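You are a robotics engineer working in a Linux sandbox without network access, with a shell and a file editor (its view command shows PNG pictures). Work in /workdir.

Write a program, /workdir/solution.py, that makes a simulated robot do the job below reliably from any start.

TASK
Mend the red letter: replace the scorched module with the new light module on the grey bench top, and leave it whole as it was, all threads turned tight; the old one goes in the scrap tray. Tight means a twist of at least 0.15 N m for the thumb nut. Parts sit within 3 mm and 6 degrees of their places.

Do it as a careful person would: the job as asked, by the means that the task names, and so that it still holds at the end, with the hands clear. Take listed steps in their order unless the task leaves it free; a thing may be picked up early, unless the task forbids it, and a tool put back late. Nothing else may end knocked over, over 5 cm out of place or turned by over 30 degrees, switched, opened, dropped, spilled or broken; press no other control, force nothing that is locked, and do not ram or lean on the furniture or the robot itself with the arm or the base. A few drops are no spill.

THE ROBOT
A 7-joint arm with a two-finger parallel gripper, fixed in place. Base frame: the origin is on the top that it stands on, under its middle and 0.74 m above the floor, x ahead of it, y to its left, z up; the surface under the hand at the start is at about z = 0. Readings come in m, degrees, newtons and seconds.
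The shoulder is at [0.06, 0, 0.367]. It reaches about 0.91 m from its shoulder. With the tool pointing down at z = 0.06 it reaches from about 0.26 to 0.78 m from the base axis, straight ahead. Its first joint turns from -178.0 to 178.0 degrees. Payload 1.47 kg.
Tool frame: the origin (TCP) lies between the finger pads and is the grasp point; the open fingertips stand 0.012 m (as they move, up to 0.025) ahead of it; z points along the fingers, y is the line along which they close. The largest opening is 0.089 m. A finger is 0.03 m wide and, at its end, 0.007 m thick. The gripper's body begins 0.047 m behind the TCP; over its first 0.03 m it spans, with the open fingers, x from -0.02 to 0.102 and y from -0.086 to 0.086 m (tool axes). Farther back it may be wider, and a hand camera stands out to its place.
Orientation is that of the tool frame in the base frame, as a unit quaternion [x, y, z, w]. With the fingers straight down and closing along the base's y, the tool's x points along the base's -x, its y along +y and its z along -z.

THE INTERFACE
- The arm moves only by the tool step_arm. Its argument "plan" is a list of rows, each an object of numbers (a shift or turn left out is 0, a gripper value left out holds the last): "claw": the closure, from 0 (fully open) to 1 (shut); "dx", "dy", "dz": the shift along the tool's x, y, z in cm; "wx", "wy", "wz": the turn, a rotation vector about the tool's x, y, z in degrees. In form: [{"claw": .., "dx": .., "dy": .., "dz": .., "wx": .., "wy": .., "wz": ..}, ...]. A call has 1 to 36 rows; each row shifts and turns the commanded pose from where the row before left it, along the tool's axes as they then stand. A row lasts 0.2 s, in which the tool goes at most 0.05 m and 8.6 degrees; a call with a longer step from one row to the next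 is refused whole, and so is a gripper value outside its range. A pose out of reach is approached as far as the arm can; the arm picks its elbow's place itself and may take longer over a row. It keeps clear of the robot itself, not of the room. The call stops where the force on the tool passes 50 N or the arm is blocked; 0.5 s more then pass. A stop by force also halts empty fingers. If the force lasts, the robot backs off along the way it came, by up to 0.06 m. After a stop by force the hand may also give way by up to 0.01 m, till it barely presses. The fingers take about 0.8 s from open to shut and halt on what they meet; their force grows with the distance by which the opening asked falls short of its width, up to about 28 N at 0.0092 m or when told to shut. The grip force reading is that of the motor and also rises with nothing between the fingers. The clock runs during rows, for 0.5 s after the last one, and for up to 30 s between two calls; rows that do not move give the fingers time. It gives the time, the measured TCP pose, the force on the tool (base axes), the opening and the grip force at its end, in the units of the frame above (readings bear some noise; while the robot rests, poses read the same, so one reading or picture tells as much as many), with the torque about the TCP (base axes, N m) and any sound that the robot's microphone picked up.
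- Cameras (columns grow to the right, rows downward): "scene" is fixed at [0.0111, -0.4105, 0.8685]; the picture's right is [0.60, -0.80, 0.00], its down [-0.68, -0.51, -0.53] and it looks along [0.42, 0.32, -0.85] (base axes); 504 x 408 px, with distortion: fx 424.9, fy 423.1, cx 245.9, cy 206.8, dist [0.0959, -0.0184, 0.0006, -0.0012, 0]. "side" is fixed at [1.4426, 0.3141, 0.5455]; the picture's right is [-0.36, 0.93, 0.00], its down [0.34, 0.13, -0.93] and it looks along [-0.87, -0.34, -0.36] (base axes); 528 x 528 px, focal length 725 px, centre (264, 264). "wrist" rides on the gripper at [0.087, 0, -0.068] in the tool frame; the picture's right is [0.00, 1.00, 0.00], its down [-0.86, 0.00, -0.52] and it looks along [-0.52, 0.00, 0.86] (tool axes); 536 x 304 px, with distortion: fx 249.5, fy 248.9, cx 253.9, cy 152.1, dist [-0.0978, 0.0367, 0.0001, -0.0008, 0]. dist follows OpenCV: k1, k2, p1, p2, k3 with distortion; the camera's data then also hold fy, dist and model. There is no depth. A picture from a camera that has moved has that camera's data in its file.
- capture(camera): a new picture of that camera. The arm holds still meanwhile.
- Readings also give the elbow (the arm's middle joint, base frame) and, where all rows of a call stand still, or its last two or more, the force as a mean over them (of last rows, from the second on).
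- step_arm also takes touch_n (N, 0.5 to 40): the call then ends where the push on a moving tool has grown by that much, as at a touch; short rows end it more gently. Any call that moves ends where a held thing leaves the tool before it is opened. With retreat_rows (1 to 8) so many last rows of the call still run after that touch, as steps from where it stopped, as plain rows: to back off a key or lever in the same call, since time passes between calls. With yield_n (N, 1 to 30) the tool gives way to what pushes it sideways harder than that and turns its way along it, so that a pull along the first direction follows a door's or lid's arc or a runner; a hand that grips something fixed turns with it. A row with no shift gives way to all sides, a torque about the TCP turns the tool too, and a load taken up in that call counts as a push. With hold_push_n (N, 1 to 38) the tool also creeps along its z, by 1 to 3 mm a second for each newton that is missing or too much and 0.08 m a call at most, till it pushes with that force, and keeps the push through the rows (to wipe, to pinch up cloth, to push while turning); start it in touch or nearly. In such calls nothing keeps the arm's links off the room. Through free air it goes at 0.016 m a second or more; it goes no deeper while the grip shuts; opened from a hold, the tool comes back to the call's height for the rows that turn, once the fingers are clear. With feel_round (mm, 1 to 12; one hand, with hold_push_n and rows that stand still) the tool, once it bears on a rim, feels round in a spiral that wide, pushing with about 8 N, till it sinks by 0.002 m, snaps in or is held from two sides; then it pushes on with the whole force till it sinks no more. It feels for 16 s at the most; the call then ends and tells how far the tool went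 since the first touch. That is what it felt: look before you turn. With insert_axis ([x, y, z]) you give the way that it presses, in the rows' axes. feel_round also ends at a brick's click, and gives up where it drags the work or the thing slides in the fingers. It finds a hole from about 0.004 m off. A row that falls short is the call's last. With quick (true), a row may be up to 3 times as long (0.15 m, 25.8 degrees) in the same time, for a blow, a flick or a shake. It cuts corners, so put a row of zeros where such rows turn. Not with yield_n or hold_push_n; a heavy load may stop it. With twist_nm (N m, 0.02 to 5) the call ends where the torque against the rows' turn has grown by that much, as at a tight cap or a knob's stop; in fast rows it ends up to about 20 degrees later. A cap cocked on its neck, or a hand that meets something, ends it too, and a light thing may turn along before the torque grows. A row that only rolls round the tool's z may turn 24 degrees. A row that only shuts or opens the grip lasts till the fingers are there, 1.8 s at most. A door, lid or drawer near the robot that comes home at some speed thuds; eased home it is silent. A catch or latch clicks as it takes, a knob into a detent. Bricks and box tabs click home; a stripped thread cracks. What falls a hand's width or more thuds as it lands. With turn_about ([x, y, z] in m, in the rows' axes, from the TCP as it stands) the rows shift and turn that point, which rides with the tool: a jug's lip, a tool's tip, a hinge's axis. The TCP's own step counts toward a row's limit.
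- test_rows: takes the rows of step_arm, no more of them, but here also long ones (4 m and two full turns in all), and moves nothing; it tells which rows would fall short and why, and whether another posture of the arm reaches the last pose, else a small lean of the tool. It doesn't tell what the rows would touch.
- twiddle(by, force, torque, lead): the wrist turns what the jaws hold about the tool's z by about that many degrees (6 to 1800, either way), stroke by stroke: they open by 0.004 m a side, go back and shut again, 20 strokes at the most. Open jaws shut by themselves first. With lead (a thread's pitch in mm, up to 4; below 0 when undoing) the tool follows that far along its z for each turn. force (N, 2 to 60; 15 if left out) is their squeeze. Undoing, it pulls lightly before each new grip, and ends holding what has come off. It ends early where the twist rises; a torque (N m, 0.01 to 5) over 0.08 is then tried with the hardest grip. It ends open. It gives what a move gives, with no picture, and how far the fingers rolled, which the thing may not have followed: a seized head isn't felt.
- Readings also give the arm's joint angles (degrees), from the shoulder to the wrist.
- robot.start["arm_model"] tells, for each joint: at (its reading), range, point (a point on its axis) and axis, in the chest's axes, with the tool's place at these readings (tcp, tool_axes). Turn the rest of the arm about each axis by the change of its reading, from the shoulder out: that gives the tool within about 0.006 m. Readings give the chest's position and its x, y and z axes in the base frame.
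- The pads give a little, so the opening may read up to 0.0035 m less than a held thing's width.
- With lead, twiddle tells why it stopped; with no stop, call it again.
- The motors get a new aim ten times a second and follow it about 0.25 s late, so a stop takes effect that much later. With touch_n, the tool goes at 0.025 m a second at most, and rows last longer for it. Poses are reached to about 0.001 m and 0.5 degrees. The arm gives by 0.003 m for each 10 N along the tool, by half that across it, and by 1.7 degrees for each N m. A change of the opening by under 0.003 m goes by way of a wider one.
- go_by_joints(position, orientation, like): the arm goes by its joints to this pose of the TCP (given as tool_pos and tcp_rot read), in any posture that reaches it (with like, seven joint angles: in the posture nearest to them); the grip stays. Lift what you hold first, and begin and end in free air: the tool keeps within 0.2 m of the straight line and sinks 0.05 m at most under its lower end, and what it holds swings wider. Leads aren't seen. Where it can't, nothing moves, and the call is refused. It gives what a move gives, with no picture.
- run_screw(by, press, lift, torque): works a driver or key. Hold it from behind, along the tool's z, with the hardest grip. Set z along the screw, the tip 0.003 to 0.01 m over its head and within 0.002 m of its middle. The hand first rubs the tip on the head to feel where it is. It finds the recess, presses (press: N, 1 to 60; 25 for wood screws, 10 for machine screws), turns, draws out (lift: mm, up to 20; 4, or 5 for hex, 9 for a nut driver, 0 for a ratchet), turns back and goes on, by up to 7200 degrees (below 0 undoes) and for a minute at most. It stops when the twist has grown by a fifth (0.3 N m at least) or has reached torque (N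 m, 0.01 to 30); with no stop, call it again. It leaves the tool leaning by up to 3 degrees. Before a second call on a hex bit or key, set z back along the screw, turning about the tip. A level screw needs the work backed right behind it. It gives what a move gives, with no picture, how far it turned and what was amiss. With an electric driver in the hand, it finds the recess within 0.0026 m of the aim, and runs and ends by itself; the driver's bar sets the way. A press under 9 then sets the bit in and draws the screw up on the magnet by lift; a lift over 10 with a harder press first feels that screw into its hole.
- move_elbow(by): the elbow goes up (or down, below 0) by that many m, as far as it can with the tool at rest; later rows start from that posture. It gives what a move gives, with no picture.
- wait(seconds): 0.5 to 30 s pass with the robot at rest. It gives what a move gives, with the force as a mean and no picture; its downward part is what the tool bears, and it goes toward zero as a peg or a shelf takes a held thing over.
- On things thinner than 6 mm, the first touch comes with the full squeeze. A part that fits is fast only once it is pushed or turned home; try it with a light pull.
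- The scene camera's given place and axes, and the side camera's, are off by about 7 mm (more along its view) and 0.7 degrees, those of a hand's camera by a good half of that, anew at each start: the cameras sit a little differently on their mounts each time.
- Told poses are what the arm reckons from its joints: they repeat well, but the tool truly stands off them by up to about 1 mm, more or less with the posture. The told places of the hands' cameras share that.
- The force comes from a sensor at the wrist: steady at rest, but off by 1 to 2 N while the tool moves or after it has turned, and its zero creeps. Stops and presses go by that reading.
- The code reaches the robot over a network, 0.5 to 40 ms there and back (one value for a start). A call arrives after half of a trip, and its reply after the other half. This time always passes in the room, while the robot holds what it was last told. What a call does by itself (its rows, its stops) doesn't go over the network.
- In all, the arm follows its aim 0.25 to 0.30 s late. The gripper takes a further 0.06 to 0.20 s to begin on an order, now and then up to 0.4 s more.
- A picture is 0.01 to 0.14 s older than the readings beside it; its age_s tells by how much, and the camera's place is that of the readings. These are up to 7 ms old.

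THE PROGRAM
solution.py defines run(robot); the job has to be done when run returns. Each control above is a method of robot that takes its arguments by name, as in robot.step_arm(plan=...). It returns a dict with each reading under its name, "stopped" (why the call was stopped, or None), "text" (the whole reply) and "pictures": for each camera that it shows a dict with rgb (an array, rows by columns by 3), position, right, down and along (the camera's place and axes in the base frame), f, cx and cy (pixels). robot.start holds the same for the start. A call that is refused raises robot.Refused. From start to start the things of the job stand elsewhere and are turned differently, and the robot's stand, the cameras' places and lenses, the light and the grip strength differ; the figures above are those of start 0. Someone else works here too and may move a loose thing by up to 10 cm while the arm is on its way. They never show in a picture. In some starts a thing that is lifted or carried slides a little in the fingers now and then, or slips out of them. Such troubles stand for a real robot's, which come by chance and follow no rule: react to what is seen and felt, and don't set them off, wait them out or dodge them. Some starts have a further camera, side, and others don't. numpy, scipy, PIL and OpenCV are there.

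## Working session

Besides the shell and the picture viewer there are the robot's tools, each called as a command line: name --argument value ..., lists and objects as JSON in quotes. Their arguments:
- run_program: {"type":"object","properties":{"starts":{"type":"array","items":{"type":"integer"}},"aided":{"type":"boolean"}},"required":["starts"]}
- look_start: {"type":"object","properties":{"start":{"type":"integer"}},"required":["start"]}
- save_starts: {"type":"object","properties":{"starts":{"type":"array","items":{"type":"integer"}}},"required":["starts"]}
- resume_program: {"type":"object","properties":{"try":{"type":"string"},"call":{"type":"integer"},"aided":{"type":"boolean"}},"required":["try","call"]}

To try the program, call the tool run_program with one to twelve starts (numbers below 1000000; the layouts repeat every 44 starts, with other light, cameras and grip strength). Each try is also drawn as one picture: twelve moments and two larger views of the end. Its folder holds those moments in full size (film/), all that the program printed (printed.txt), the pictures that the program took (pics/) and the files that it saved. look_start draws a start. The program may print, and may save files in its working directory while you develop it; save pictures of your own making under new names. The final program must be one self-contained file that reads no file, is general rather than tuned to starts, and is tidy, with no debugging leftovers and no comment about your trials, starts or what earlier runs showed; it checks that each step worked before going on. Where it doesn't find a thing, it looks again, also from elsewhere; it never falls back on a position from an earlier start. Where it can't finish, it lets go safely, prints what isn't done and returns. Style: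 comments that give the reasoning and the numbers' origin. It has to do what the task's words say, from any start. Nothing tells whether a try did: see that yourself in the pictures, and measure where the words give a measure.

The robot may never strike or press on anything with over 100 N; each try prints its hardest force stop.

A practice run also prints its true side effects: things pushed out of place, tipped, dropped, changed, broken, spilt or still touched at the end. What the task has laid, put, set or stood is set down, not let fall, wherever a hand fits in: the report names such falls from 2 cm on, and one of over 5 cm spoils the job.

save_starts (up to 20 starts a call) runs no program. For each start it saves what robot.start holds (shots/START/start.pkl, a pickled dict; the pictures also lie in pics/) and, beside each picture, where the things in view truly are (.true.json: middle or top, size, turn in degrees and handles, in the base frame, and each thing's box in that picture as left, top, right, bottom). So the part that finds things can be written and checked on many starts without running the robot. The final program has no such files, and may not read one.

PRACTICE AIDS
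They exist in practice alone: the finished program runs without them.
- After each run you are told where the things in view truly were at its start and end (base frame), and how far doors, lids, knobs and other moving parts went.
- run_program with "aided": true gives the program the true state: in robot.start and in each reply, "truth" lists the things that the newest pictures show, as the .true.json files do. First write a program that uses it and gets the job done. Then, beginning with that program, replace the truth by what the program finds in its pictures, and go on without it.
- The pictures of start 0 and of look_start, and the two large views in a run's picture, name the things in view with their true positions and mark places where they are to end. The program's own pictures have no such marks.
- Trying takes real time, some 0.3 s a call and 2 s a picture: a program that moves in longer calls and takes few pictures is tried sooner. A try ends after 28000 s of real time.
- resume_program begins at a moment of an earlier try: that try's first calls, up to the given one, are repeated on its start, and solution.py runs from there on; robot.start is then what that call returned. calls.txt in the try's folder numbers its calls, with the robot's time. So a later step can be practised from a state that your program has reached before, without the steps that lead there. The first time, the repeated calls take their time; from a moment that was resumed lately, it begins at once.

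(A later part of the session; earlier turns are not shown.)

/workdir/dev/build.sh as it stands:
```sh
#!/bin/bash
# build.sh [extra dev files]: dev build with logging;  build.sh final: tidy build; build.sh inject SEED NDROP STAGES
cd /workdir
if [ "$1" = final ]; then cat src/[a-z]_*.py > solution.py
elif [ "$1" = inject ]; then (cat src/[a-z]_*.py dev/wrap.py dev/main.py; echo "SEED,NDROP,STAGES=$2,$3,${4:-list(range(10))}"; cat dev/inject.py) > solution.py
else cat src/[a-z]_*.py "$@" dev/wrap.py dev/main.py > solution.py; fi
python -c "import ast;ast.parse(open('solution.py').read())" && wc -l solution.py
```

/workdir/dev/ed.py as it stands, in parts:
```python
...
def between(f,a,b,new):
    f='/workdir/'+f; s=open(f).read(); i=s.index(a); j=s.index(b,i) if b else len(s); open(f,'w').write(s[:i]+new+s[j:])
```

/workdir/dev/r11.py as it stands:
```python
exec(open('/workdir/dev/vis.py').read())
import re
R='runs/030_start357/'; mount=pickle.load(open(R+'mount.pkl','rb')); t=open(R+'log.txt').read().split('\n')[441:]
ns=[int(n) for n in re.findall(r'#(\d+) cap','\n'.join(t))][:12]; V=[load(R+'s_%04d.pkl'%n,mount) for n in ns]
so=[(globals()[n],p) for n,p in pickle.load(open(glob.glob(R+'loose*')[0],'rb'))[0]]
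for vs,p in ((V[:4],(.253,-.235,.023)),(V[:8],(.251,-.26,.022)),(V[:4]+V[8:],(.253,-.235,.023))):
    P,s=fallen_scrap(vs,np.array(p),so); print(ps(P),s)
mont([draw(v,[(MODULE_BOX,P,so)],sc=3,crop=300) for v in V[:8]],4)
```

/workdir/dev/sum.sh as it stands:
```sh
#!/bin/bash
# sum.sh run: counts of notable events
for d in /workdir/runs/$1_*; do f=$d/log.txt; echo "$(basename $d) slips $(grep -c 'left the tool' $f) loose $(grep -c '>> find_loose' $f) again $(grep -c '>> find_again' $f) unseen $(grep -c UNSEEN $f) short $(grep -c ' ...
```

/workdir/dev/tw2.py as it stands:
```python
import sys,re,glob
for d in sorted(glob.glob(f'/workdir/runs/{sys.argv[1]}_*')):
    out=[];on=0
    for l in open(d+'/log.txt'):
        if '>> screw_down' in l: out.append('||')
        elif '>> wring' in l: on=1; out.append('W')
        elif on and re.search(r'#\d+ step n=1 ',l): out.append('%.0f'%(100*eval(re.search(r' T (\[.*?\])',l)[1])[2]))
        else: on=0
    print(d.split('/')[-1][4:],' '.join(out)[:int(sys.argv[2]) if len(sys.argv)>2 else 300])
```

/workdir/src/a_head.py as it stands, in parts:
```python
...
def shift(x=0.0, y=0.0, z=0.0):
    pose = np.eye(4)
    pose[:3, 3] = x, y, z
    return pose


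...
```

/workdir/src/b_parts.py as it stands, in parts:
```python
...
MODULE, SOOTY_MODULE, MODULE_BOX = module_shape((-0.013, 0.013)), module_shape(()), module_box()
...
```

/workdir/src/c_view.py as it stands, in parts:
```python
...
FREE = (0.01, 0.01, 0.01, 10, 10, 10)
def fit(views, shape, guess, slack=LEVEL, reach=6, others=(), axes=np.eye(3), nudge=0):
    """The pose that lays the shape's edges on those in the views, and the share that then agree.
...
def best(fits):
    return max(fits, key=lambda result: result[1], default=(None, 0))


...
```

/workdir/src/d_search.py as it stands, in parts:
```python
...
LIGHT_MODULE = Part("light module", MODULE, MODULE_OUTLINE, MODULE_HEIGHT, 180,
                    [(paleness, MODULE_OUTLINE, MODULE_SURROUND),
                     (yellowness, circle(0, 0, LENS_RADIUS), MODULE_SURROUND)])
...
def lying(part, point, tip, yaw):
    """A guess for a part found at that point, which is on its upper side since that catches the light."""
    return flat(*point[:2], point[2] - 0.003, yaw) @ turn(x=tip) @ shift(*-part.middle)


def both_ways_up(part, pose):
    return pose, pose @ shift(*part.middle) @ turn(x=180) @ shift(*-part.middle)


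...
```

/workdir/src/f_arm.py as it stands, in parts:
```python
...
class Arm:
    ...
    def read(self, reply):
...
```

View /workdir/dev/m.png

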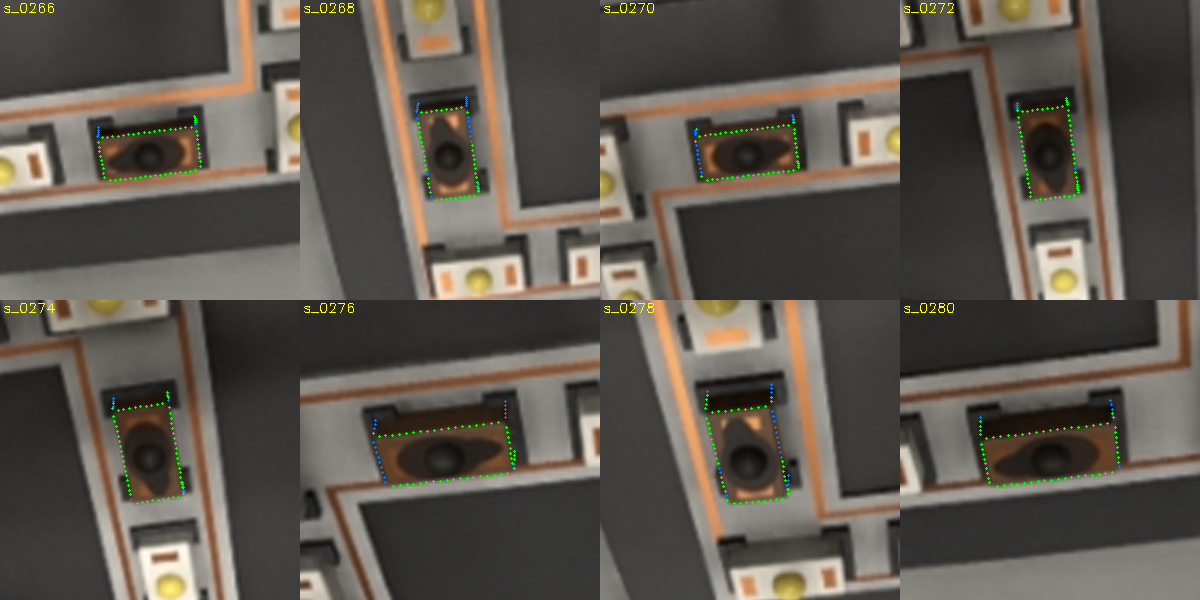

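```bash
cd /workdir; python - <<'E'
exec(open('/workdir/dev/ed.py').read())
between('src/d_search.py','''    rough, _ = best(fit(views, MODULE_BOX''','''    return max(both_ways_up(LIGHT_MODULE, pose), key=lens_shown)''','''    # With soot on its middle, a module that lies flat shows its colour at the ends.
    guesses = [lying(LIGHT_MODULE, point, tip, yaw) @ shift(along) for yaw in range(0, 180, 30)
               for tip, along in ((0, 0), (0, -0.012), (0, 0.012), (45, 0), (90, 0), (135, 0))]
    pose, share = best(fit(views, MODULE_BOX, guess, FREE, 10, solids) for guess in guesses)
''')
E
python dev/r11.py; cat dev/inject.py; dev/build.sh
```

```text
(252.0 -247.4 12.3 yaw 90.61 tilt 2.06) 0.8185328185328186
(252.2 -247.4 12.5 yaw 90.37 tilt 1.48) 0.8285714285714286
(252.2 -247.4 12.6 yaw 90.65 tilt 1.19) 0.8651685393258427

# ======= dev: injected slips
_ST=dict(stage=-1,job=None)
_tr=Job.transfer
def _tr2(s,*a):
    _ST['stage']+=1; _ST['job']=s; return _tr(s,*a)
Job.transfer=_tr2
class Spy2(Spy):
    def __init__(s,r):
        Spy.__init__(s,r); s.rng=np.random.default_rng(int(np.sum(r.start['pictures']['wrist']['rgb'].astype(int)))+SEED)
        s.todo=set(s.rng.choice(STAGES,NDROP,replace=False).tolist()); log('INJECT',s.todo)
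    def step_arm(s,**kw):
        call=Spy.__getattr__(s,'step_arm'); job=_ST['job']; rows=kw['plan']
        if job and job.hand.thing is not None and _ST['stage'] in s.todo and len(kw)==1 and len(rows)>4 and not any('claw' in r for r in rows) and s.last['finger_force']>15 and s.rng.random()<len(rows)/22:
            s.todo.discard(_ST['stage']); k=int(s.rng.integers(2,len(rows)-1))
            rows=[dict(r) for r in rows[:k+2]]; rows[k].update(opening(s.last['finger_gap']+0.005))
            call(plan=rows+[{'dz':0.0}]*2); o=dict(call(plan=[opening(0)]))
            print('DROP',_ST['stage'],job.hand.thing.part.name,np.round(o['tool_pos'],3)); o['stopped']='the held thing left the tool'; return o
        return call(**kw)
2246 solution.py
```

run_program --starts '[369,370,372,375,377,378,382,385,386,388,393,394]'

```text
start 369: the program ran to its end; ended at 1116 s after 632 calls; force stops 0; side effects: none; picture: runs/031_start369/film.png
truly, at the start (base frame, m): light module middle [0.054, -0.282, 0.008], turned -138.0 degrees; letter shell middle [0.206, -0.265, 0.03], turned 180.0 degrees; thumb nut middle [0.254, -0.347, 0.057], turned 180.0 degrees; thumb nut middle [0.152, -0.191, 0.057], turned 180.0 degrees; scrap tray top [0.488, -0.339, 0.004], turned 167.0 degrees; scrap tray middle [0.488, -0.339, 0.013], turned 167.0 degrees
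truly, at the end (base frame, m): light module middle [0.252, -0.248, 0.021], turned -91.0 degrees; letter shell middle [0.204, -0.265, 0.03], turned 179.0 degrees; thumb nut middle [0.25, -0.348, 0.057], turned 116.0 degrees; thumb nut middle [0.152, -0.189, 0.057], turned 59.0 degrees; scorched module middle [0.488, -0.339, 0.012], turned -132.0 degrees; scrap tray top [0.488, -0.339, 0.004], turned 167.0 degrees; letter plaque middle [0.205, -0.265, 0.03], turned 179.0 degrees; leaflet middle [0.111, -0.524, 0.133], turned 175.0 degrees; scrap tray middle [0.488, -0.339, 0.013], turned 167.0 degrees
The letter is mended.

start 370: the program ran to its end; ended at 852 s after 476 calls; force stops 0; side effects: none; picture: runs/031_start370/film.png
truly, at the start (base frame, m): light module middle [0.425, -0.049, 0.008], turned 5.0 degrees; letter shell middle [0.306, -0.315, 0.03], turned 180.0 degrees; thumb nut middle [0.354, -0.397, 0.057], turned 180.0 degrees; thumb nut middle [0.252, -0.241, 0.057], turned 180.0 degrees; scrap tray top [0.589, -0.162, 0.004], turned 146.0 degrees; scrap tray middle [0.589, -0.162, 0.013], turned 146.0 degrees; letter plaque middle [0.307, -0.315, 0.03], turned 180.0 degrees
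truly, at the end (base frame, m): light module middle [0.352, -0.3, 0.021], turned 89.0 degrees; letter shell middle [0.303, -0.318, 0.03], turned 179.0 degrees; thumb nut middle [0.351, -0.4, 0.057], turned 57.0 degrees; thumb nut middle [0.251, -0.242, 0.057], turned 42.0 degrees; scrap tray top [0.589, -0.162, 0.004], turned 146.0 degrees; letter plaque middle [0.305, -0.317, 0.03], turned 179.0 degrees; leaflet middle [0.253, -0.567, 0.133], turned -177.0 degrees; scrap tray middle [0.589, -0.162, 0.013], turned 146.0 degrees
The letter is mended.

start 372: the program ran to its end; ended at 726 s after 404 calls; force stops 0; side effects: none; picture: runs/031_start372/film.png
truly, at the start (base frame, m): light module middle [0.257, 0.187, 0.008], turned -54.0 degrees; letter shell middle [0.315, 0.356, 0.03], turned -90.0 degrees; thumb nut middle [0.397, 0.404, 0.057], turned -90.0 degrees; thumb nut middle [0.241, 0.302, 0.057], turned -90.0 degrees; scrap tray top [0.3, 0.623, 0.004], turned -85.0 degrees; letter plaque middle [0.315, 0.358, 0.03], turned -90.0 degrees; scrap tray middle [0.3, 0.623, 0.013], turned -85.0 degrees
truly, at the end (base frame, m): light module middle [0.297, 0.403, 0.021], turned 1.0 degrees; letter shell middle [0.315, 0.355, 0.03], turned -89.0 degrees; thumb nut middle [0.397, 0.405, 0.057], turned 168.0 degrees; thumb nut middle [0.243, 0.3, 0.057], turned 144.0 degrees; scorched module middle [0.299, 0.619, 0.012], turned -86.0 degrees; scrap tray top [0.3, 0.623, 0.004], turned -85.0 degrees; letter plaque middle [0.316, 0.357, 0.03], turned -89.0 degrees; leaflet middle [0.592, 0.347, 0.133], turned -91.0 degrees; scrap tray middle [0.3, 0.623, 0.013], turned -85.0 degrees
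The letter is mended.

start 375: the program ran to its end; ended at 941 s after 522 calls; force stops 0; side effects: none; picture: runs/031_start375/film.png
truly, at the start (base frame, m): light module middle [-0.024, -0.25, 0.008], turned 39.0 degrees; letter shell middle [0.156, -0.265, 0.03], turned 180.0 degrees; thumb nut middle [0.204, -0.347, 0.057], turned 180.0 degrees; thumb nut middle [0.102, -0.191, 0.057], turned 180.0 degrees; scrap tray top [0.368, -0.189, 0.004], turned 142.0 degrees; scrap tray middle [0.368, -0.189, 0.013], turned 142.0 degrees; letter plaque middle [0.157, -0.265, 0.03], turned 180.0 degrees; leaflet middle [0.18, -0.536, 0.133], turned 179.0 degrees
truly, at the end (base frame, m): light module middle [0.204, -0.247, 0.021], turned -90.0 degrees; letter shell middle [0.156, -0.265, 0.03], turned 180.0 degrees; thumb nut middle [0.203, -0.346, 0.057], turned 81.0 degrees; thumb nut middle [0.102, -0.19, 0.057], turned 174.0 degrees; scorched module middle [0.367, -0.19, 0.012], turned -127.0 degrees; scrap tray top [0.368, -0.189, 0.004], turned 142.0 degrees; letter plaque middle [0.157, -0.264, 0.03], turned 180.0 degrees; leaflet middle [0.18, -0.536, 0.133], turned 179.0 degrees; scrap tray middle [0.368, -0.189, 0.013], turned 142.0 degrees
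The letter is mended.

start 377: the program ran to its end; ended at 897 s after 524 calls; force stops 0; side effects: none; picture: runs/031_start377/film.png
truly, at the start (base frame, m): light module middle [0.045, -0.212, 0.008], turned -71.0 degrees; letter shell middle [0.206, -0.265, 0.03], turned 180.0 degrees; thumb nut middle [0.254, -0.347, 0.057], turned 180.0 degrees; thumb nut middle [0.152, -0.191, 0.057], turned 180.0 degrees; scrap tray top [0.43, -0.32, 0.004], turned 163.0 degrees; leaflet middle [0.19, -0.527, 0.133], turned -177.0 degrees; letter plaque middle [0.207, -0.265, 0.03], turned 180.0 degrees; scrap tray middle [0.43, -0.32, 0.013], turned 163.0 degrees
truly, at the end (base frame, m): light module middle [0.252, -0.247, 0.021], turned -91.0 degrees; letter shell middle [0.204, -0.265, 0.03], turned 179.0 degrees; thumb nut middle [0.251, -0.347, 0.057], turned 72.0 degrees; thumb nut middle [0.151, -0.189, 0.057], turned 60.0 degrees; scorched module middle [0.43, -0.319, 0.012], turned -108.0 degrees; scrap tray top [0.43, -0.32, 0.004], turned 163.0 degrees; letter plaque middle [0.205, -0.264, 0.03], turned 179.0 degrees; leaflet middle [0.19, -0.527, 0.133], turned -177.0 degrees; scrap tray middle [0.43, -0.32, 0.013], turned 163.0 degrees
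The letter is mended.

start 378: the program ran to its end; ended at 792 s after 423 calls; force stops 0; side effects: none; picture: runs/031_start378/film.png
truly, at the start (base frame, m): light module middle [0.042, -0.283, 0.008], turned 0.0 degrees; letter shell middle [0.256, -0.315, 0.03], turned 180.0 degrees; thumb nut middle [0.304, -0.397, 0.057], turned 180.0 degrees; thumb nut middle [0.202, -0.241, 0.057], turned 180.0 degrees; scrap tray top [0.587, -0.2, 0.004], turned 157.0 degrees; leaflet middle [0.253, -0.577, 0.133], turned 178.0 degrees; letter plaque middle [0.257, -0.315, 0.03], turned 180.0 degrees
truly, at the end (base frame, m): light module middle [0.304, -0.298, 0.021], turned 90.0 degrees; letter shell middle [0.257, -0.315, 0.03], turned 180.0 degrees; thumb nut middle [0.304, -0.398, 0.057], turned 75.0 degrees; thumb nut middle [0.202, -0.241, 0.057], turned -75.0 degrees; scorched module middle [0.587, -0.2, 0.012], turned -23.0 degrees; scrap tray top [0.587, -0.2, 0.004], turned 157.0 degrees; letter plaque middle [0.258, -0.315, 0.03], turned 180.0 degrees; leaflet middle [0.253, -0.577, 0.133], turned 178.0 degrees; scrap tray middle [0.587, -0.2, 0.013], turned 157.0 degrees
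The letter is mended.

start 382: the program ran to its end; ended at 488 s after 279 calls; force stops 0; side effects: none; picture: runs/031_start382/film.png
truly, at the start (base frame, m): light module middle [-0.038, -0.383, 0.008], turned 175.0 degrees; letter shell middle [0.156, -0.315, 0.03], turned -180.0 degrees; thumb nut middle [0.204, -0.397, 0.057], turned 180.0 degrees; thumb nut middle [0.102, -0.241, 0.057], turned 180.0 degrees; scrap tray top [0.443, -0.159, 0.004], turned -165.0 degrees; leaflet middle [0.155, -0.568, 0.133], turned -177.0 degrees; letter plaque middle [0.158, -0.315, 0.03], turned -180.0 degrees
truly, at the end (base frame, m): light module middle [0.205, -0.354, 0.021], turned -90.0 degrees; light module middle [0.204, -0.299, 0.021], turned 91.0 degrees; light module middle [0.2, -0.242, 0.021], turned -180.0 degrees; light module middle [0.145, -0.243, 0.021], turned -180.0 degrees; reflector plate middle [0.202, -0.281, 0.02], turned 176.0 degrees; letter shell middle [0.456, -0.418, 0.02], turned -180.0 degrees; thumb nut middle [0.132, -0.376, 0.017], turned 96.0 degrees; thumb nut middle [0.092, -0.342, 0.017], turned 94.0 degrees; scorched module middle [0.444, -0.159, 0.012], turned -75.0 degrees; scrap tray top [0.443, -0.159, 0.004], turned -165.0 degrees; letter plaque middle [0.158, -0.317, 0.03], turned -180.0 degrees; leaflet middle [0.155, -0.568, 0.133], turned -177.0 degrees; scrap tray middle [0.443, -0.159, 0.013], turned -165.0 degrees
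Stopped, because the reflector plate lies where it can't be gripped. Not done: put back the reflector plate; put back the shell; screw the first thumb nut tight; screw the second thumb nut tight; check the finished letter.

start 385: the program ran to its end; ended at 800 s after 447 calls; force stops 0; side effects: none; picture: runs/031_start385/film.png
truly, at the start (base frame, m): light module middle [0.063, -0.204, 0.008], turned -135.0 degrees; letter shell middle [0.306, -0.215, 0.03], turned 180.0 degrees; thumb nut middle [0.354, -0.297, 0.057], turned 180.0 degrees; thumb nut middle [0.252, -0.141, 0.057], turned 180.0 degrees; scrap tray top [0.657, -0.084, 0.004], turned -144.0 degrees; leaflet middle [0.233, -0.484, 0.133], turned 178.0 degrees; letter plaque middle [0.307, -0.215, 0.03], turned 180.0 degrees
truly, at the end (base frame, m): light module middle [0.354, -0.199, 0.021], turned 90.0 degrees; letter shell middle [0.306, -0.217, 0.03], turned -180.0 degrees; thumb nut middle [0.354, -0.299, 0.057], turned 81.0 degrees; thumb nut middle [0.252, -0.143, 0.057], turned -21.0 degrees; scorched module middle [0.658, -0.085, 0.012], turned 38.0 degrees; scrap tray top [0.657, -0.084, 0.004], turned -144.0 degrees; letter plaque middle [0.308, -0.217, 0.03], turned -180.0 degrees; leaflet middle [0.233, -0.484, 0.133], turned 178.0 degrees; scrap tray middle [0.657, -0.084, 0.013], turned -144.0 degrees
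The letter is mended.

start 386: the program ran to its end; ended at 768 s after 416 calls; force stops 0; side effects: none; picture: runs/031_start386/film.png
truly, at the start (base frame, m): light module middle [0.624, 0.295, 0.008], turned 8.0 degrees; letter shell middle [0.444, 0.315, 0.03], turned 0.0 degrees; thumb nut middle [0.396, 0.397, 0.057], turned 0.0 degrees; thumb nut middle [0.498, 0.241, 0.057], turned 0.0 degrees; scrap tray top [0.223, 0.358, 0.004], turned 23.0 degrees; scrap tray middle [0.223, 0.358, 0.013], turned 23.0 degrees; leaflet middle [0.468, 0.581, 0.133], turned -3.0 degrees; letter plaque middle [0.442, 0.315, 0.03], turned 0.0 degrees
truly, at the end (base frame, m): light module middle [0.396, 0.296, 0.021], turned -90.0 degrees; letter shell middle [0.444, 0.314, 0.03], turned 0.0 degrees; thumb nut middle [0.396, 0.395, 0.057], turned 48.0 degrees; thumb nut middle [0.499, 0.24, 0.057], turned -79.0 degrees; scorched module middle [0.224, 0.357, 0.012], turned 113.0 degrees; scrap tray top [0.223, 0.358, 0.004], turned 23.0 degrees; letter plaque middle [0.443, 0.314, 0.03], turned 0.0 degrees; leaflet middle [0.468, 0.581, 0.133], turned -3.0 degrees; scrap tray middle [0.223, 0.358, 0.013], turned 23.0 degrees
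The letter is mended.

start 388: the program ran to its end; ended at 799 s after 446 calls; force stops 0; side effects: none; picture: runs/031_start388/film.png
truly, at the start (base frame, m): light module middle [0.282, -0.011, 0.008], turned -147.0 degrees; letter shell middle [0.474, 0.029, 0.03], turned -135.0 degrees; thumb nut middle [0.566, 0.005, 0.057], turned -135.0 degrees; thumb nut middle [0.384, 0.043, 0.057], turned -135.0 degrees; scrap tray top [0.645, 0.158, 0.004], turned -110.0 degrees; leaflet middle [0.705, -0.104, 0.133], turned -137.0 degrees; letter plaque middle [0.476, 0.03, 0.03], turned -135.0 degrees
truly, at the end (base frame, m): light module middle [0.495, 0.077, 0.021], turned -45.0 degrees; letter shell middle [0.474, 0.03, 0.03], turned -135.0 degrees; thumb nut middle [0.565, 0.007, 0.057], turned 124.0 degrees; thumb nut middle [0.383, 0.044, 0.057], turned 157.0 degrees; scorched module middle [0.647, 0.157, 0.012], turned -65.0 degrees; scrap tray top [0.645, 0.158, 0.004], turned -110.0 degrees; letter plaque middle [0.475, 0.032, 0.03], turned -135.0 degrees; scrap tray middle [0.645, 0.158, 0.013], turned -110.0 degrees; leaflet middle [0.705, -0.104, 0.133], turned -137.0 degrees
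The letter is mended.

start 393: the program ran to its end; ended at 857 s after 463 calls; force stops 0; side effects: none; picture: runs/031_start393/film.png
truly, at the start (base frame, m): light module middle [0.091, -0.326, 0.008], turned 86.0 degrees; letter shell middle [0.256, -0.315, 0.03], turned 180.0 degrees; thumb nut middle [0.304, -0.397, 0.057], turned 180.0 degrees; thumb nut middle [0.202, -0.241, 0.057], turned 180.0 degrees; scrap tray top [0.482, -0.367, 0.004], turned 167.0 degrees; letter plaque middle [0.257, -0.315, 0.03], turned 180.0 degrees; scrap tray middle [0.482, -0.367, 0.013], turned 167.0 degrees; leaflet middle [0.291, -0.576, 0.133], turned 179.0 degrees
truly, at the end (base frame, m): light module middle [0.302, -0.295, 0.021], turned -90.0 degrees; letter shell middle [0.254, -0.312, 0.03], turned 180.0 degrees; thumb nut middle [0.302, -0.394, 0.057], turned -99.0 degrees; thumb nut middle [0.201, -0.238, 0.057], turned 102.0 degrees; scorched module middle [0.48, -0.368, 0.012], turned -43.0 degrees; scrap tray top [0.482, -0.367, 0.004], turned 167.0 degrees; letter plaque middle [0.256, -0.312, 0.03], turned 180.0 degrees; leaflet middle [0.291, -0.576, 0.133], turned 179.0 degrees; scrap tray middle [0.482, -0.367, 0.013], turned 167.0 degrees
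The letter is mended.

start 394: the program ran to its end; ended at 742 s after 425 calls; force stops 0; side effects: none; picture: runs/031_start394/film.png
truly, at the start (base frame, m): light module middle [0.338, -0.077, 0.008], turned -11.0 degrees; letter shell middle [0.306, -0.265, 0.03], turned 180.0 degrees; thumb nut middle [0.354, -0.347, 0.057], turned 180.0 degrees; thumb nut middle [0.252, -0.191, 0.057], turned 180.0 degrees; scrap tray top [0.505, -0.094, 0.004], turned -157.0 degrees; scrap tray middle [0.505, -0.094, 0.013], turned -157.0 degrees; letter plaque middle [0.307, -0.265, 0.03], turned 180.0 degrees
truly, at the end (base frame, m): light module middle [0.353, -0.245, 0.021], turned -90.0 degrees; letter shell middle [0.305, -0.263, 0.03], turned -180.0 degrees; thumb nut middle [0.354, -0.345, 0.057], turned 75.0 degrees; thumb nut middle [0.251, -0.19, 0.057], turned 41.0 degrees; scorched module middle [0.505, -0.096, 0.012], turned -67.0 degrees; scrap tray top [0.505, -0.094, 0.004], turned -157.0 degrees; letter plaque middle [0.307, -0.263, 0.03], turned -180.0 degrees; leaflet middle [0.282, -0.526, 0.133], turned 179.0 degrees; scrap tray middle [0.505, -0.094, 0.013], turned -157.0 degrees
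The letter is mended.
```

```bash
cd /workdir && dev/sum.sh 031 2>&1 | head -60; python dev/tw2.py 031 2>&1 | tail -30
```

```text
031_start369 slips 0 loose 3 again 1 unseen 0 short 0 refused 0 fetch 11 insert 5 rub 3 heard  maxF 9
031_start370 slips 2 loose 2 again 0 unseen 0 short 0 refused 0 fetch 12 insert 5 rub 2 heard  maxF 5
031_start372 slips 0 loose 0 again 0 unseen 0 short 0 refused 0 fetch 10 insert 5 rub 0 heard  maxF 8
031_start375 slips 0 loose 0 again 0 unseen 0 short 0 refused 1 fetch 10 insert 5 rub 2 heard  maxF 6
031_start377 slips 0 loose 0 again 0 unseen 0 short 0 refused 0 fetch 10 insert 5 rub 1 heard  maxF 6
031_start378 slips 0 loose 0 again 0 unseen 0 short 0 refused 0 fetch 10 insert 5 rub 2 heard  maxF 10
031_start382 slips 1 loose 1 again 0 unseen 0 short 0 refused 0 fetch 8 insert 1 rub 0 heard  maxF 4
031_start385 slips 0 loose 0 again 0 unseen 0 short 0 refused 0 fetch 10 insert 5 rub 4 heard  maxF 4
031_start386 slips 0 loose 0 again 0 unseen 0 short 0 refused 0 fetch 10 insert 5 rub 2 heard  maxF 10
031_start388 slips 0 loose 1 again 1 unseen 1 short 0 refused 0 fetch 10 insert 5 rub 0 heard  maxF 4
031_start393 slips 0 loose 1 again 2 unseen 3 short 0 refused 0 fetch 11 insert 5 rub 1 heard  maxF 6
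031_start394 slips 0 loose 0 again 0 unseen 0 short 0 refused 0 fetch 10 insert 5 rub 1 heard  maxF 8
start369 || W 1 10 14 12 14 22 26 || W 6 24 0 -1 2 13 12 -7 15 18 20 25
start370 || W 10 11 15 14 17 23 27 || W 9 15 19 20 20 16 14 9 12 21 18 26
start372 || W 14 14 16 12 10 9 16 19 19 28 || W 9 9 10 10 19 20 24 28
start375 || W 12 11 5 10 5 15 22 14 31 || W 6 11 13 15 17 21 19 26
start377 || W 24 25 || W -4 16 20 9 16 13 12 7 19 27
start378 || W 10 13 17 14 10 5 11 20 22 22 31 || W 9 6 21 14 16 15 11 -1 15 23 25
start382 
start385 || W 12 15 11 5 17 18 19 23 25 || W -2 19 23 11 24 20 20 14 11 -1 15 15 28
start386 || W 14 18 19 16 9 8 20 22 22 29 || W 9 13 18 20 15 10 11 8 15 22 23 20 33
start388 || W 13 17 14 8 11 15 17 23 19 32 || W 11 4 11 14 13 21 22 23 32
start393 || W 8 16 12 4 15 18 19 22 27 || W 5 8 10 19 19 13 10 6 12 19 12 28
start394 || W 10 10 18 14 8 8 19 16 20 22 25 || W 15 16 23 18 15 14 7 3 12 18 22 21 38
```

```bash
cd /workdir && wc -l src/*.py && cat dev/lg.sh && cat dev/sum.sh && ls runs/031_start382 | head -30
```

```text
   104 src/a_head.py
   194 src/b_parts.py
   179 src/c_view.py
   221 src/d_search.py
   175 src/e_body.py
    68 src/e_room.py
   299 src/f_arm.py
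   305 src/g_eyes.py
   297 src/h_hand.py
   319 src/i_job.py
  2161 total
#!/bin/bash
# lg.sh run from to : compact log
sed -e "s/{'stopped': .stopped in row \([0-9]*\): the force on the tool changed.*/STOP\1/" -e "s/{'stopped': .stopped in row \([0-9]*\): the \(torque\|twist\).*/TWIST\1/" -e 's/ q \[[^]]*\]//' -e 's/, /,/g' -e 's/^[0-9]* //' runs/$1/log.txt | grep -v "cap wrist\|^  File\|^      *[~^]" | awk -v a="$2" -v b="$3" '/^#[0-9]+/{n=substr($1,2)+0} n>=a && n<=b' | cut -c1-${4:-170}
#!/bin/bash
# sum.sh run: counts of notable events
for d in /workdir/runs/$1_*; do f=$d/log.txt; echo "$(basename $d) slips $(grep -c 'left the tool' $f) loose $(grep -c '>> find_loose' $f) again $(grep -c '>> find_again' $f) unseen $(grep -c UNSEEN $f) short $(grep -c 'fall short\|out of reach' $f) refused $(grep -c REFUSED $f) fetch $(grep -c '>> fetch' $f) insert $(grep -c '>> insert' $f) rub $(grep -c hold_push $f) heard $(grep -o "'heard': '[a-z ]*" $f | cut -c11- | tr '\n' ,) maxF $(grep -o ' F \[[^]]*\]' $f | tr -d 'F[],' | awk '{m=sqrt($1*$1+$2*$2+$3*$3); if(m>M)M=m} END{printf "%.0f",M}')"; done
calls.txt
film
film.png
log.txt
loose_0269.pkl
mount.pkl
pics
printed.txt
s_0003.pkl
s_0005.pkl
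s_0007.pkl
s_0009.pkl
s_0011.pkl
s_0013.pkl
s_0015.pkl
s_0017.pkl
s_0019.pkl
s_0021.pkl
s_0023.pkl
s_0025.pkl
s_0027.pkl
s_0031.pkl
s_0070.pkl
s_0076.pkl
s_0079.pkl
s_0087.pkl
s_0123.pkl
s_0129.pkl
s_0132.pkl
s_0134.pkl
```

```bash
cd /workdir && cat src/h_hand.py
```

```text
# ---------------------------------------------------------------- grips

# The tool's pose in a part's frame, the width held, the cost of choosing it, and the roll to be made there.
Grip = namedtuple("Grip", "pose width cost sweep", defaults=(0, 0))
# The fingers come down this much wider than what they are to hold.
LEEWAY = 0.014
# The look before a grip is taken from this far back, where the fingers don't hide the thing.
HOVER = 0.04
# Leans about the closing line. Leaning further towards the camera (below 0), the camera meets the bench.
LEANS = (-28, -16, 0, 16, 28, 40, 50)
# Between flat fingers a thing can slide along the tool's x and z, and turn about its y. For a small thing,
# one picture can't tell these apart, so what is seen is put down to the slide that its weight makes.
IN_FINGERS, DOWN_FINGERS = (0.01, 0.0005, 0.005, 0.5, 10, 0.5), (1e-6, 0.0005, 0.005, 1e-4, 1e-4, 0.5)


def upright_grip(x, y, tips, yaw, width, cost=0.0, sweep=0):
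    """A grip from above, with the fingertips that high over the part's underside."""
    return Grip(down(x, y, tips + tip_reach(width), yaw), width, cost, sweep)


def ell_grips(tips, width, cost=0):
    """Across the stem, beside the centre of mass; best with the camera over the foot, where it sees corners."""
    return [upright_grip(-0.048, -0.023 + along, tips, yaw, width, cost + more + 100 * along)
            for yaw, more in ((270, 0), (90, 3)) for along in (0, 0.03, 0.06)]


def strokes(sweeps):
    """The rolls at which a stroke on a nut may begin, with its length and the cost of a short one."""
    return [(roll, sweep, 360 / sweep - 2) for sweep in sweeps for roll in range(0, 360, 30 if sweep > 60 else 15)]


# The cradles' brackets stand 4 mm high under the fingertips. The plate is so thin that it is held
# safely only with the tips well past it, which they can't be when it lies flat on the bench.
NUT_TIPS = 0.003
GRIPS = {THUMB_NUT: [upright_grip(0, 0, NUT_TIPS, yaw, NUT_WIDTH) for yaw in range(0, 360, 30)],
         RED_SHELL: ell_grips(0.012, SHELL_WIDTH),
         REFLECTOR: ell_grips(-0.008, PLATE_WIDTH) + ell_grips(-0.0003, PLATE_WIDTH, 8),
         SCORCHED_MODULE: [upright_grip(0, 0, 0.0053, yaw, MODULE_WIDTH) for yaw in (0, 180)],
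         LIGHT_MODULE: [upright_grip(0, 0, 0.0048, yaw, MODULE_WIDTH) for yaw in (0, 180)]}


def leaning_grips(thing, to_right):
    """Grips for a small thing that lies tipped over, or where the hand can't get straight above it.

    If it is to be righted, those cost least from which another lean brings it nearest to upright.
    """
    pose, grips = thing.pose, []
    corners, middle = apply(pose, thing.part.corners), apply(pose, thing.part.middle)
    # The fingers lie flat on it at quarter turns from its most level axis.
    axis = pose[:3, 2] if abs(pose[2, 2]) < 0.5 else pose[:3, 0]
    for yaw in range(0, 360, 15):
        for lean in LEANS[:-1]:
            # The tips pass its middle by 3.5 mm. Leaning, they hold it as near to their lower corner,
            # 0.015 off their axis, as keeps that corner off the ground.
            ground = (np.ptp(corners[:, 2]) / 2 - 0.0035 * np.cos(np.radians(lean))) / np.sin(np.radians(lean or 1))
            aside = np.sign(lean) * np.clip(0.015 - abs(ground), 0, 0.009)
            tool = (down(*middle, np.degrees(np.arctan2(axis[1], axis[0])) + yaw) @ turn(y=lean)
                    @ shift(aside, 0, 0.0035 - tip_reach(MODULE_WIDTH)))
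            left = min(tilt_of(down(0, 0, 0, 0) @ turn(y=other) @ inv(tool) @ pose) for other in LEANS)
            # Between top and underside a module is held by the tip of its lens.
            on_lens = abs(tool[:3, 1] @ pose[:3, 2])
            cost = abs(lean) / 40 + (yaw % 90 > 0) + 2 * on_lens + to_right * max(left - 15, 0) / 10
            grips.append(Grip(inv(pose) @ tool, np.ptp(corners @ tool[:3, 1]) + on_lens * LENS_RADIUS, cost))
    return grips


def hand_probes(gap):
    """Balls that must stay clear of the things: fine ones over the fingertips, coarse ones for the rest."""
    x, y, z = np.meshgrid(np.linspace(-0.015, 0.015, 7), np.outer((-1, 1), gap / 2 + np.array([0, 0.004, 0.008])),
                          tip_reach(gap) - np.array([0, 0.008, 0.016, 0.03]))
    return np.vstack([np.column_stack([x.ravel(), y.ravel(), z.ravel(), 0 * z.ravel()]), hand_balls(gap)[6:]])


def visit(end, back, sweep):
    """The tool's poses when it comes from back to end, rolls by sweep and leaves again."""
    # The posture creeps over many strokes, so there must be room for a tenth more.
    rolled = [end @ turn(z=part * sweep) for part in (0.55, 1.1)] if sweep else []
    return [back, end, *rolled, drawn_back([end, *rolled][-1], TRAVEL_HEIGHT)]


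# ---------------------------------------------------------------- picking and placing

class Hand:
    """Picks things up and sets them down. The seat of a held thing is its pose in the tool's frame."""

    def __init__(self, arm, eyes, scene):
        self.arm, self.eyes, self.scene = arm, eyes, scene
        self.thing = None
        # The lines along which the fingers have shut in vain since they last held something.
        self.misses = []

    @property
    def empty(self):
        """Nothing is narrower than a module is high, and the pads yield by up to 3.5 mm."""
        return self.thing is None or self.arm.gap < MODULE_HEIGHT - 0.004

    def clearance(self, tool, thing, gap):
        """How far the hand is there from all but that thing."""
        probes = hand_probes(gap)
        return (self.scene.distance(apply(tool, probes[:, :3]), thing) - probes[:, 3]).min()

    def with_room(self, thing, grips):
        """Those grips whose fingers meet nothing else while they shut. Tight ones and failed ones cost more."""
        for grip in grips:
            # The tips may just graze what the thing lies on, but nothing beside it.
            tool = raised(thing.pose @ grip.pose, 0.002)
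            clear = min(self.clearance(tool, thing, grip.width + part * LEEWAY) for part in (0, 0.5, 1))
            if clear > 0.0008:
                failures = sum(abs(tool[:3, 1] @ miss) > 0.95 for miss in self.misses)
                yield grip._replace(cost=grip.cost + crowding(clear, 0.002) + failures)

    def grasp(self, thing, grips, limit=TOO_TIGHT):
        """Shut the fingers on the thing with the best of the grips. Gives that grip, or None if it missed."""
        grips = list(self.with_room(thing, grips))
        if not grips:
            raise OutOfReach(f"the fingers have no room beside the {thing.part.name}")
        self.arm.open_to(min(grip.width for grip in grips) + LEEWAY)
        ends = [thing.pose @ grip.pose for grip in grips]
        grip = grips[self.arm.go([(visit(end, end @ shift(z=-HOVER), grip.sweep), grip.cost)
                                  for end, grip in zip(ends, grips)], limit)]
        self.arm.open_to(grip.width + LEEWAY)
        # It may have been moved while the arm was on its way.
        if not thing.upright or self.eyes.still_there(self.arm.look(), thing):
            end = thing.pose @ grip.pose
            self.arm.move_exactly(end @ shift(z=0.005 - HOVER))
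            if not self.arm.feel(end, 4, 0.004) or norm(change(self.arm.pose, end)[0]) < 0.0025:
                # A module gripped askew may turn between the fingers until it lies flat on them.
                if self.shut_on(MODULE_HEIGHT if thing.part.small else grip.width, grip.width):
                    self.misses = []
                    return grip
                self.arm.open_to(grip.width + LEEWAY)
            self.misses.append(end[:3, 1])
            self.arm.move(end @ shift(z=-HOVER))
        self.eyes.find_again(thing)
        return None

    def shut_on(self, least, most):
        """Shut the fingers; tells whether they hold something of such a width, given that the pads yield.

        The tips go forward as they shut, so they aren't shut fully over a thing that they have missed.
        """
        for gap in (least - 0.007, 0):
            self.arm.run_rows([opening(gap)])
            if not least - 0.004 < self.arm.gap < most + 0.004:
                return False
        return True

    def take_over(self, thing):
        self.thing = thing
        thing.hand_to(self.arm)
        if not thing.part.small:
            middles = lifted(np.vstack([np.array(CRADLES)[:, :2], STUDS]), thing.part.height / 2)
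            self.arm.load = np.column_stack([apply(thing.seat, middles), [SHELL_WIDTH / 2] * len(middles)])

    def pick(self, thing, grips, limit=TOO_TIGHT):
        """Grasp the thing and lift it; tells whether that worked."""
        grip = self.grasp(thing, grips, limit)
        if grip is None:
            return False
        way_back = -HOVER * (thing.pose @ grip.pose)[:3, 2]
        # See how it lies in the shut fingers, while it still rests at its known height.
        if thing.upright and not thing.part.small:
            self.eyes.confirm(self.arm.look(), thing)
        elif thing.upright:
            # A wider search would catch the fingers' edges.
            pose, share = fit([self.arm.look()], thing.part.shape, thing.pose, LEVEL, 4)
            if share > AGREES:
                thing.pose = pose
        self.take_over(thing)
        # Slowly, since shell and plate ride up their studs.
        self.arm.move(changed(self.arm.pose, way_back), step=0.005)
        return True

    def check_hold(self):
        """See that the thing is still held, and how it lies now. Gives the picture."""
        thing = self.thing
        if self.empty:
            raise Lost(f"the {thing.part.name} slipped out of the fingers")
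        view, tool = self.arm.look(), self.arm.pose
        slack = DOWN_FINGERS if thing.part.small else IN_FINGERS

        def slid(x, z, tip):
            guess = tool @ shift(x, 0, z + 0.02) @ turn(y=tip) @ shift(z=-0.02) @ thing.seat
            return fit([view], thing.part.shape, guess, slack, 8 if tip else 4, axes=tool[:3, :3])

        pose, share = best(slid(0, z, 0) for z in (0, 0.003, 0.006, 0.009))
        for z in np.arange(0, SAG, 0.005):
            if share < 0.85 and not thing.part.small:
                pose, share = best([(pose, share), *(slid(x, z, tip) for x in (-0.005, 0, 0.005)
                                                     for tip in (-12, -6, -2, 2, 6, 12))])
        # A small part's slide is measured no better than 1.2 mm.
        if share > AGREES and (not thing.part.small or change(thing.pose, pose)[0] @ tool[:3, 2] > 0.0012):
            thing.pose = pose
        return view

    def tool_for(self, pose):
        """The tool's pose that brings the held thing to this one."""
        return pose @ inv(self.thing.seat)

    def height_over(self, pose):
        """How high the gripped spot of the held thing still is over where it belongs."""
        return self.arm.pose[2, 3] - self.tool_for(pose)[2, 3]

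    def bring(self, base, places, above):
        """Carry the held thing that far above the best of the places on the base.

        Gives that place, or None if the base has been moved meanwhile.
        """
        ends = [self.tool_for(Thing(None, base, place.seat).pose) for place in places]
        place = places[self.arm.go([(visit(end, raised(end, above), place.sweep), place.cost)
                                    for end, place in zip(ends, places)])]
        view = self.check_hold()
        return place if base is None or self.eyes.still_there(view, base) else None

    def set_down(self, base, places):
        """Set the held thing down by touch, on another place if something is in the way; tells whether it was."""
        while places:
            place = self.bring(base, places, HOVER)
            if place is None:
                break
            pose = Thing(None, base, place.seat).pose
            # Where the fingertips reach under the thing, they land first.
            sooner = max(0, -self.clearance(self.tool_for(pose), self.thing, self.arm.gap))
            end = raised(self.tool_for(pose), sooner)
            self.arm.move(raised(end, 0.03))
            if not self.arm.feel(raised(end, 0.005), 3, 0.004):
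                self.arm.feel(raised(self.arm.pose, -0.012), 2, 0.001)
            if self.height_over(pose) < sooner + 0.008:
                self.release(base, pose)
                return True
            self.arm.move(raised(end, HOVER))
            places = [other for other in places if apart(other.seat, place.seat) > self.thing.part.radius]
        return False

    def insert(self, seat, mouth, home):
        """Lower the held thing into a seat on the letter whose mouth is that high over it; tells whether it is in.

        The play is no wider than the arm's steps. So where the thing lands on a rim it is rubbed
        round, and failing that lifted and tried a little to the side. Under the height home it is in.
        """
        def height():
            return self.height_over(letter.pose @ seat)

        def over_mouth():
            return raised(self.tool_for(letter.pose @ seat), clear)

        letter, clear = self.scene.letter, mouth + 0.003
        self.arm.move(at_least(over_mouth(), self.arm.pose[2, 3]))
        if self.arm.feel(over_mouth(), 4, 0.004) and height() > clear + 0.004:
            return False
        for offset in [(0, 0), (0, 0), *circle(0, 0, 0.002, 5)]:
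            self.arm.move_exactly(shift(*offset) @ over_mouth())
            stalled = np.inf
            while height() < stalled - 0.001:
                self.arm.feel(raised(self.arm.pose, -height() - 0.002), 2, 0.001 if mouth < 0.01 else 0.002)
                stalled = height()
                # A doubtful height is rubbed too, since a slide in the fingers may have been misjudged.
                if stalled < home / 2:
                    return True
                self.arm.rub()
            # It may be in all the same, if it has slid down the fingers.
            self.check_hold()
            if height() < home:
                return True
            self.arm.move(raised(self.arm.pose, clear - height()), step=0.005)
            self.eyes.confirm(self.check_hold(), letter)
        return False

    def open_up(self):
        """The held thing is on its own from here."""
        if self.thing is not None:
            self.thing.hand_to(None)
        self.thing, self.arm.load = None, np.zeros((0, 4))
        self.arm.open_to(self.arm.gap + LEEWAY)

    def release(self, base, pose):
        """Let go of the thing at that pose on the base, back off, and see that it lies there."""
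        thing = self.thing
        self.open_up()
        thing.base, thing.pose = base, pose
        self.arm.move(self.arm.pose @ shift(z=-HOVER), step=0.015)
        view = self.arm.look()
        if base is not None and not self.eyes.confirm(view, base) and base is self.scene.letter:
            self.eyes.sight_letter()
        if not (thing.upright and self.eyes.confirm(view, thing)):
            self.eyes.find_loose(thing)
            thing.hand_to(base)

    def let_go(self):
        """Lower whatever is still held until it rests on something, leave it there, and draw back."""
        if not self.empty:
            with suppress(Lost, OutOfReach):
                self.arm.feel(at_height(self.arm.pose, 0.02), 3, 0.004)
        self.open_up()
        self.arm.move(drawn_back(self.arm.pose, TRAVEL_HEIGHT + 0.02), step=0.015)
```

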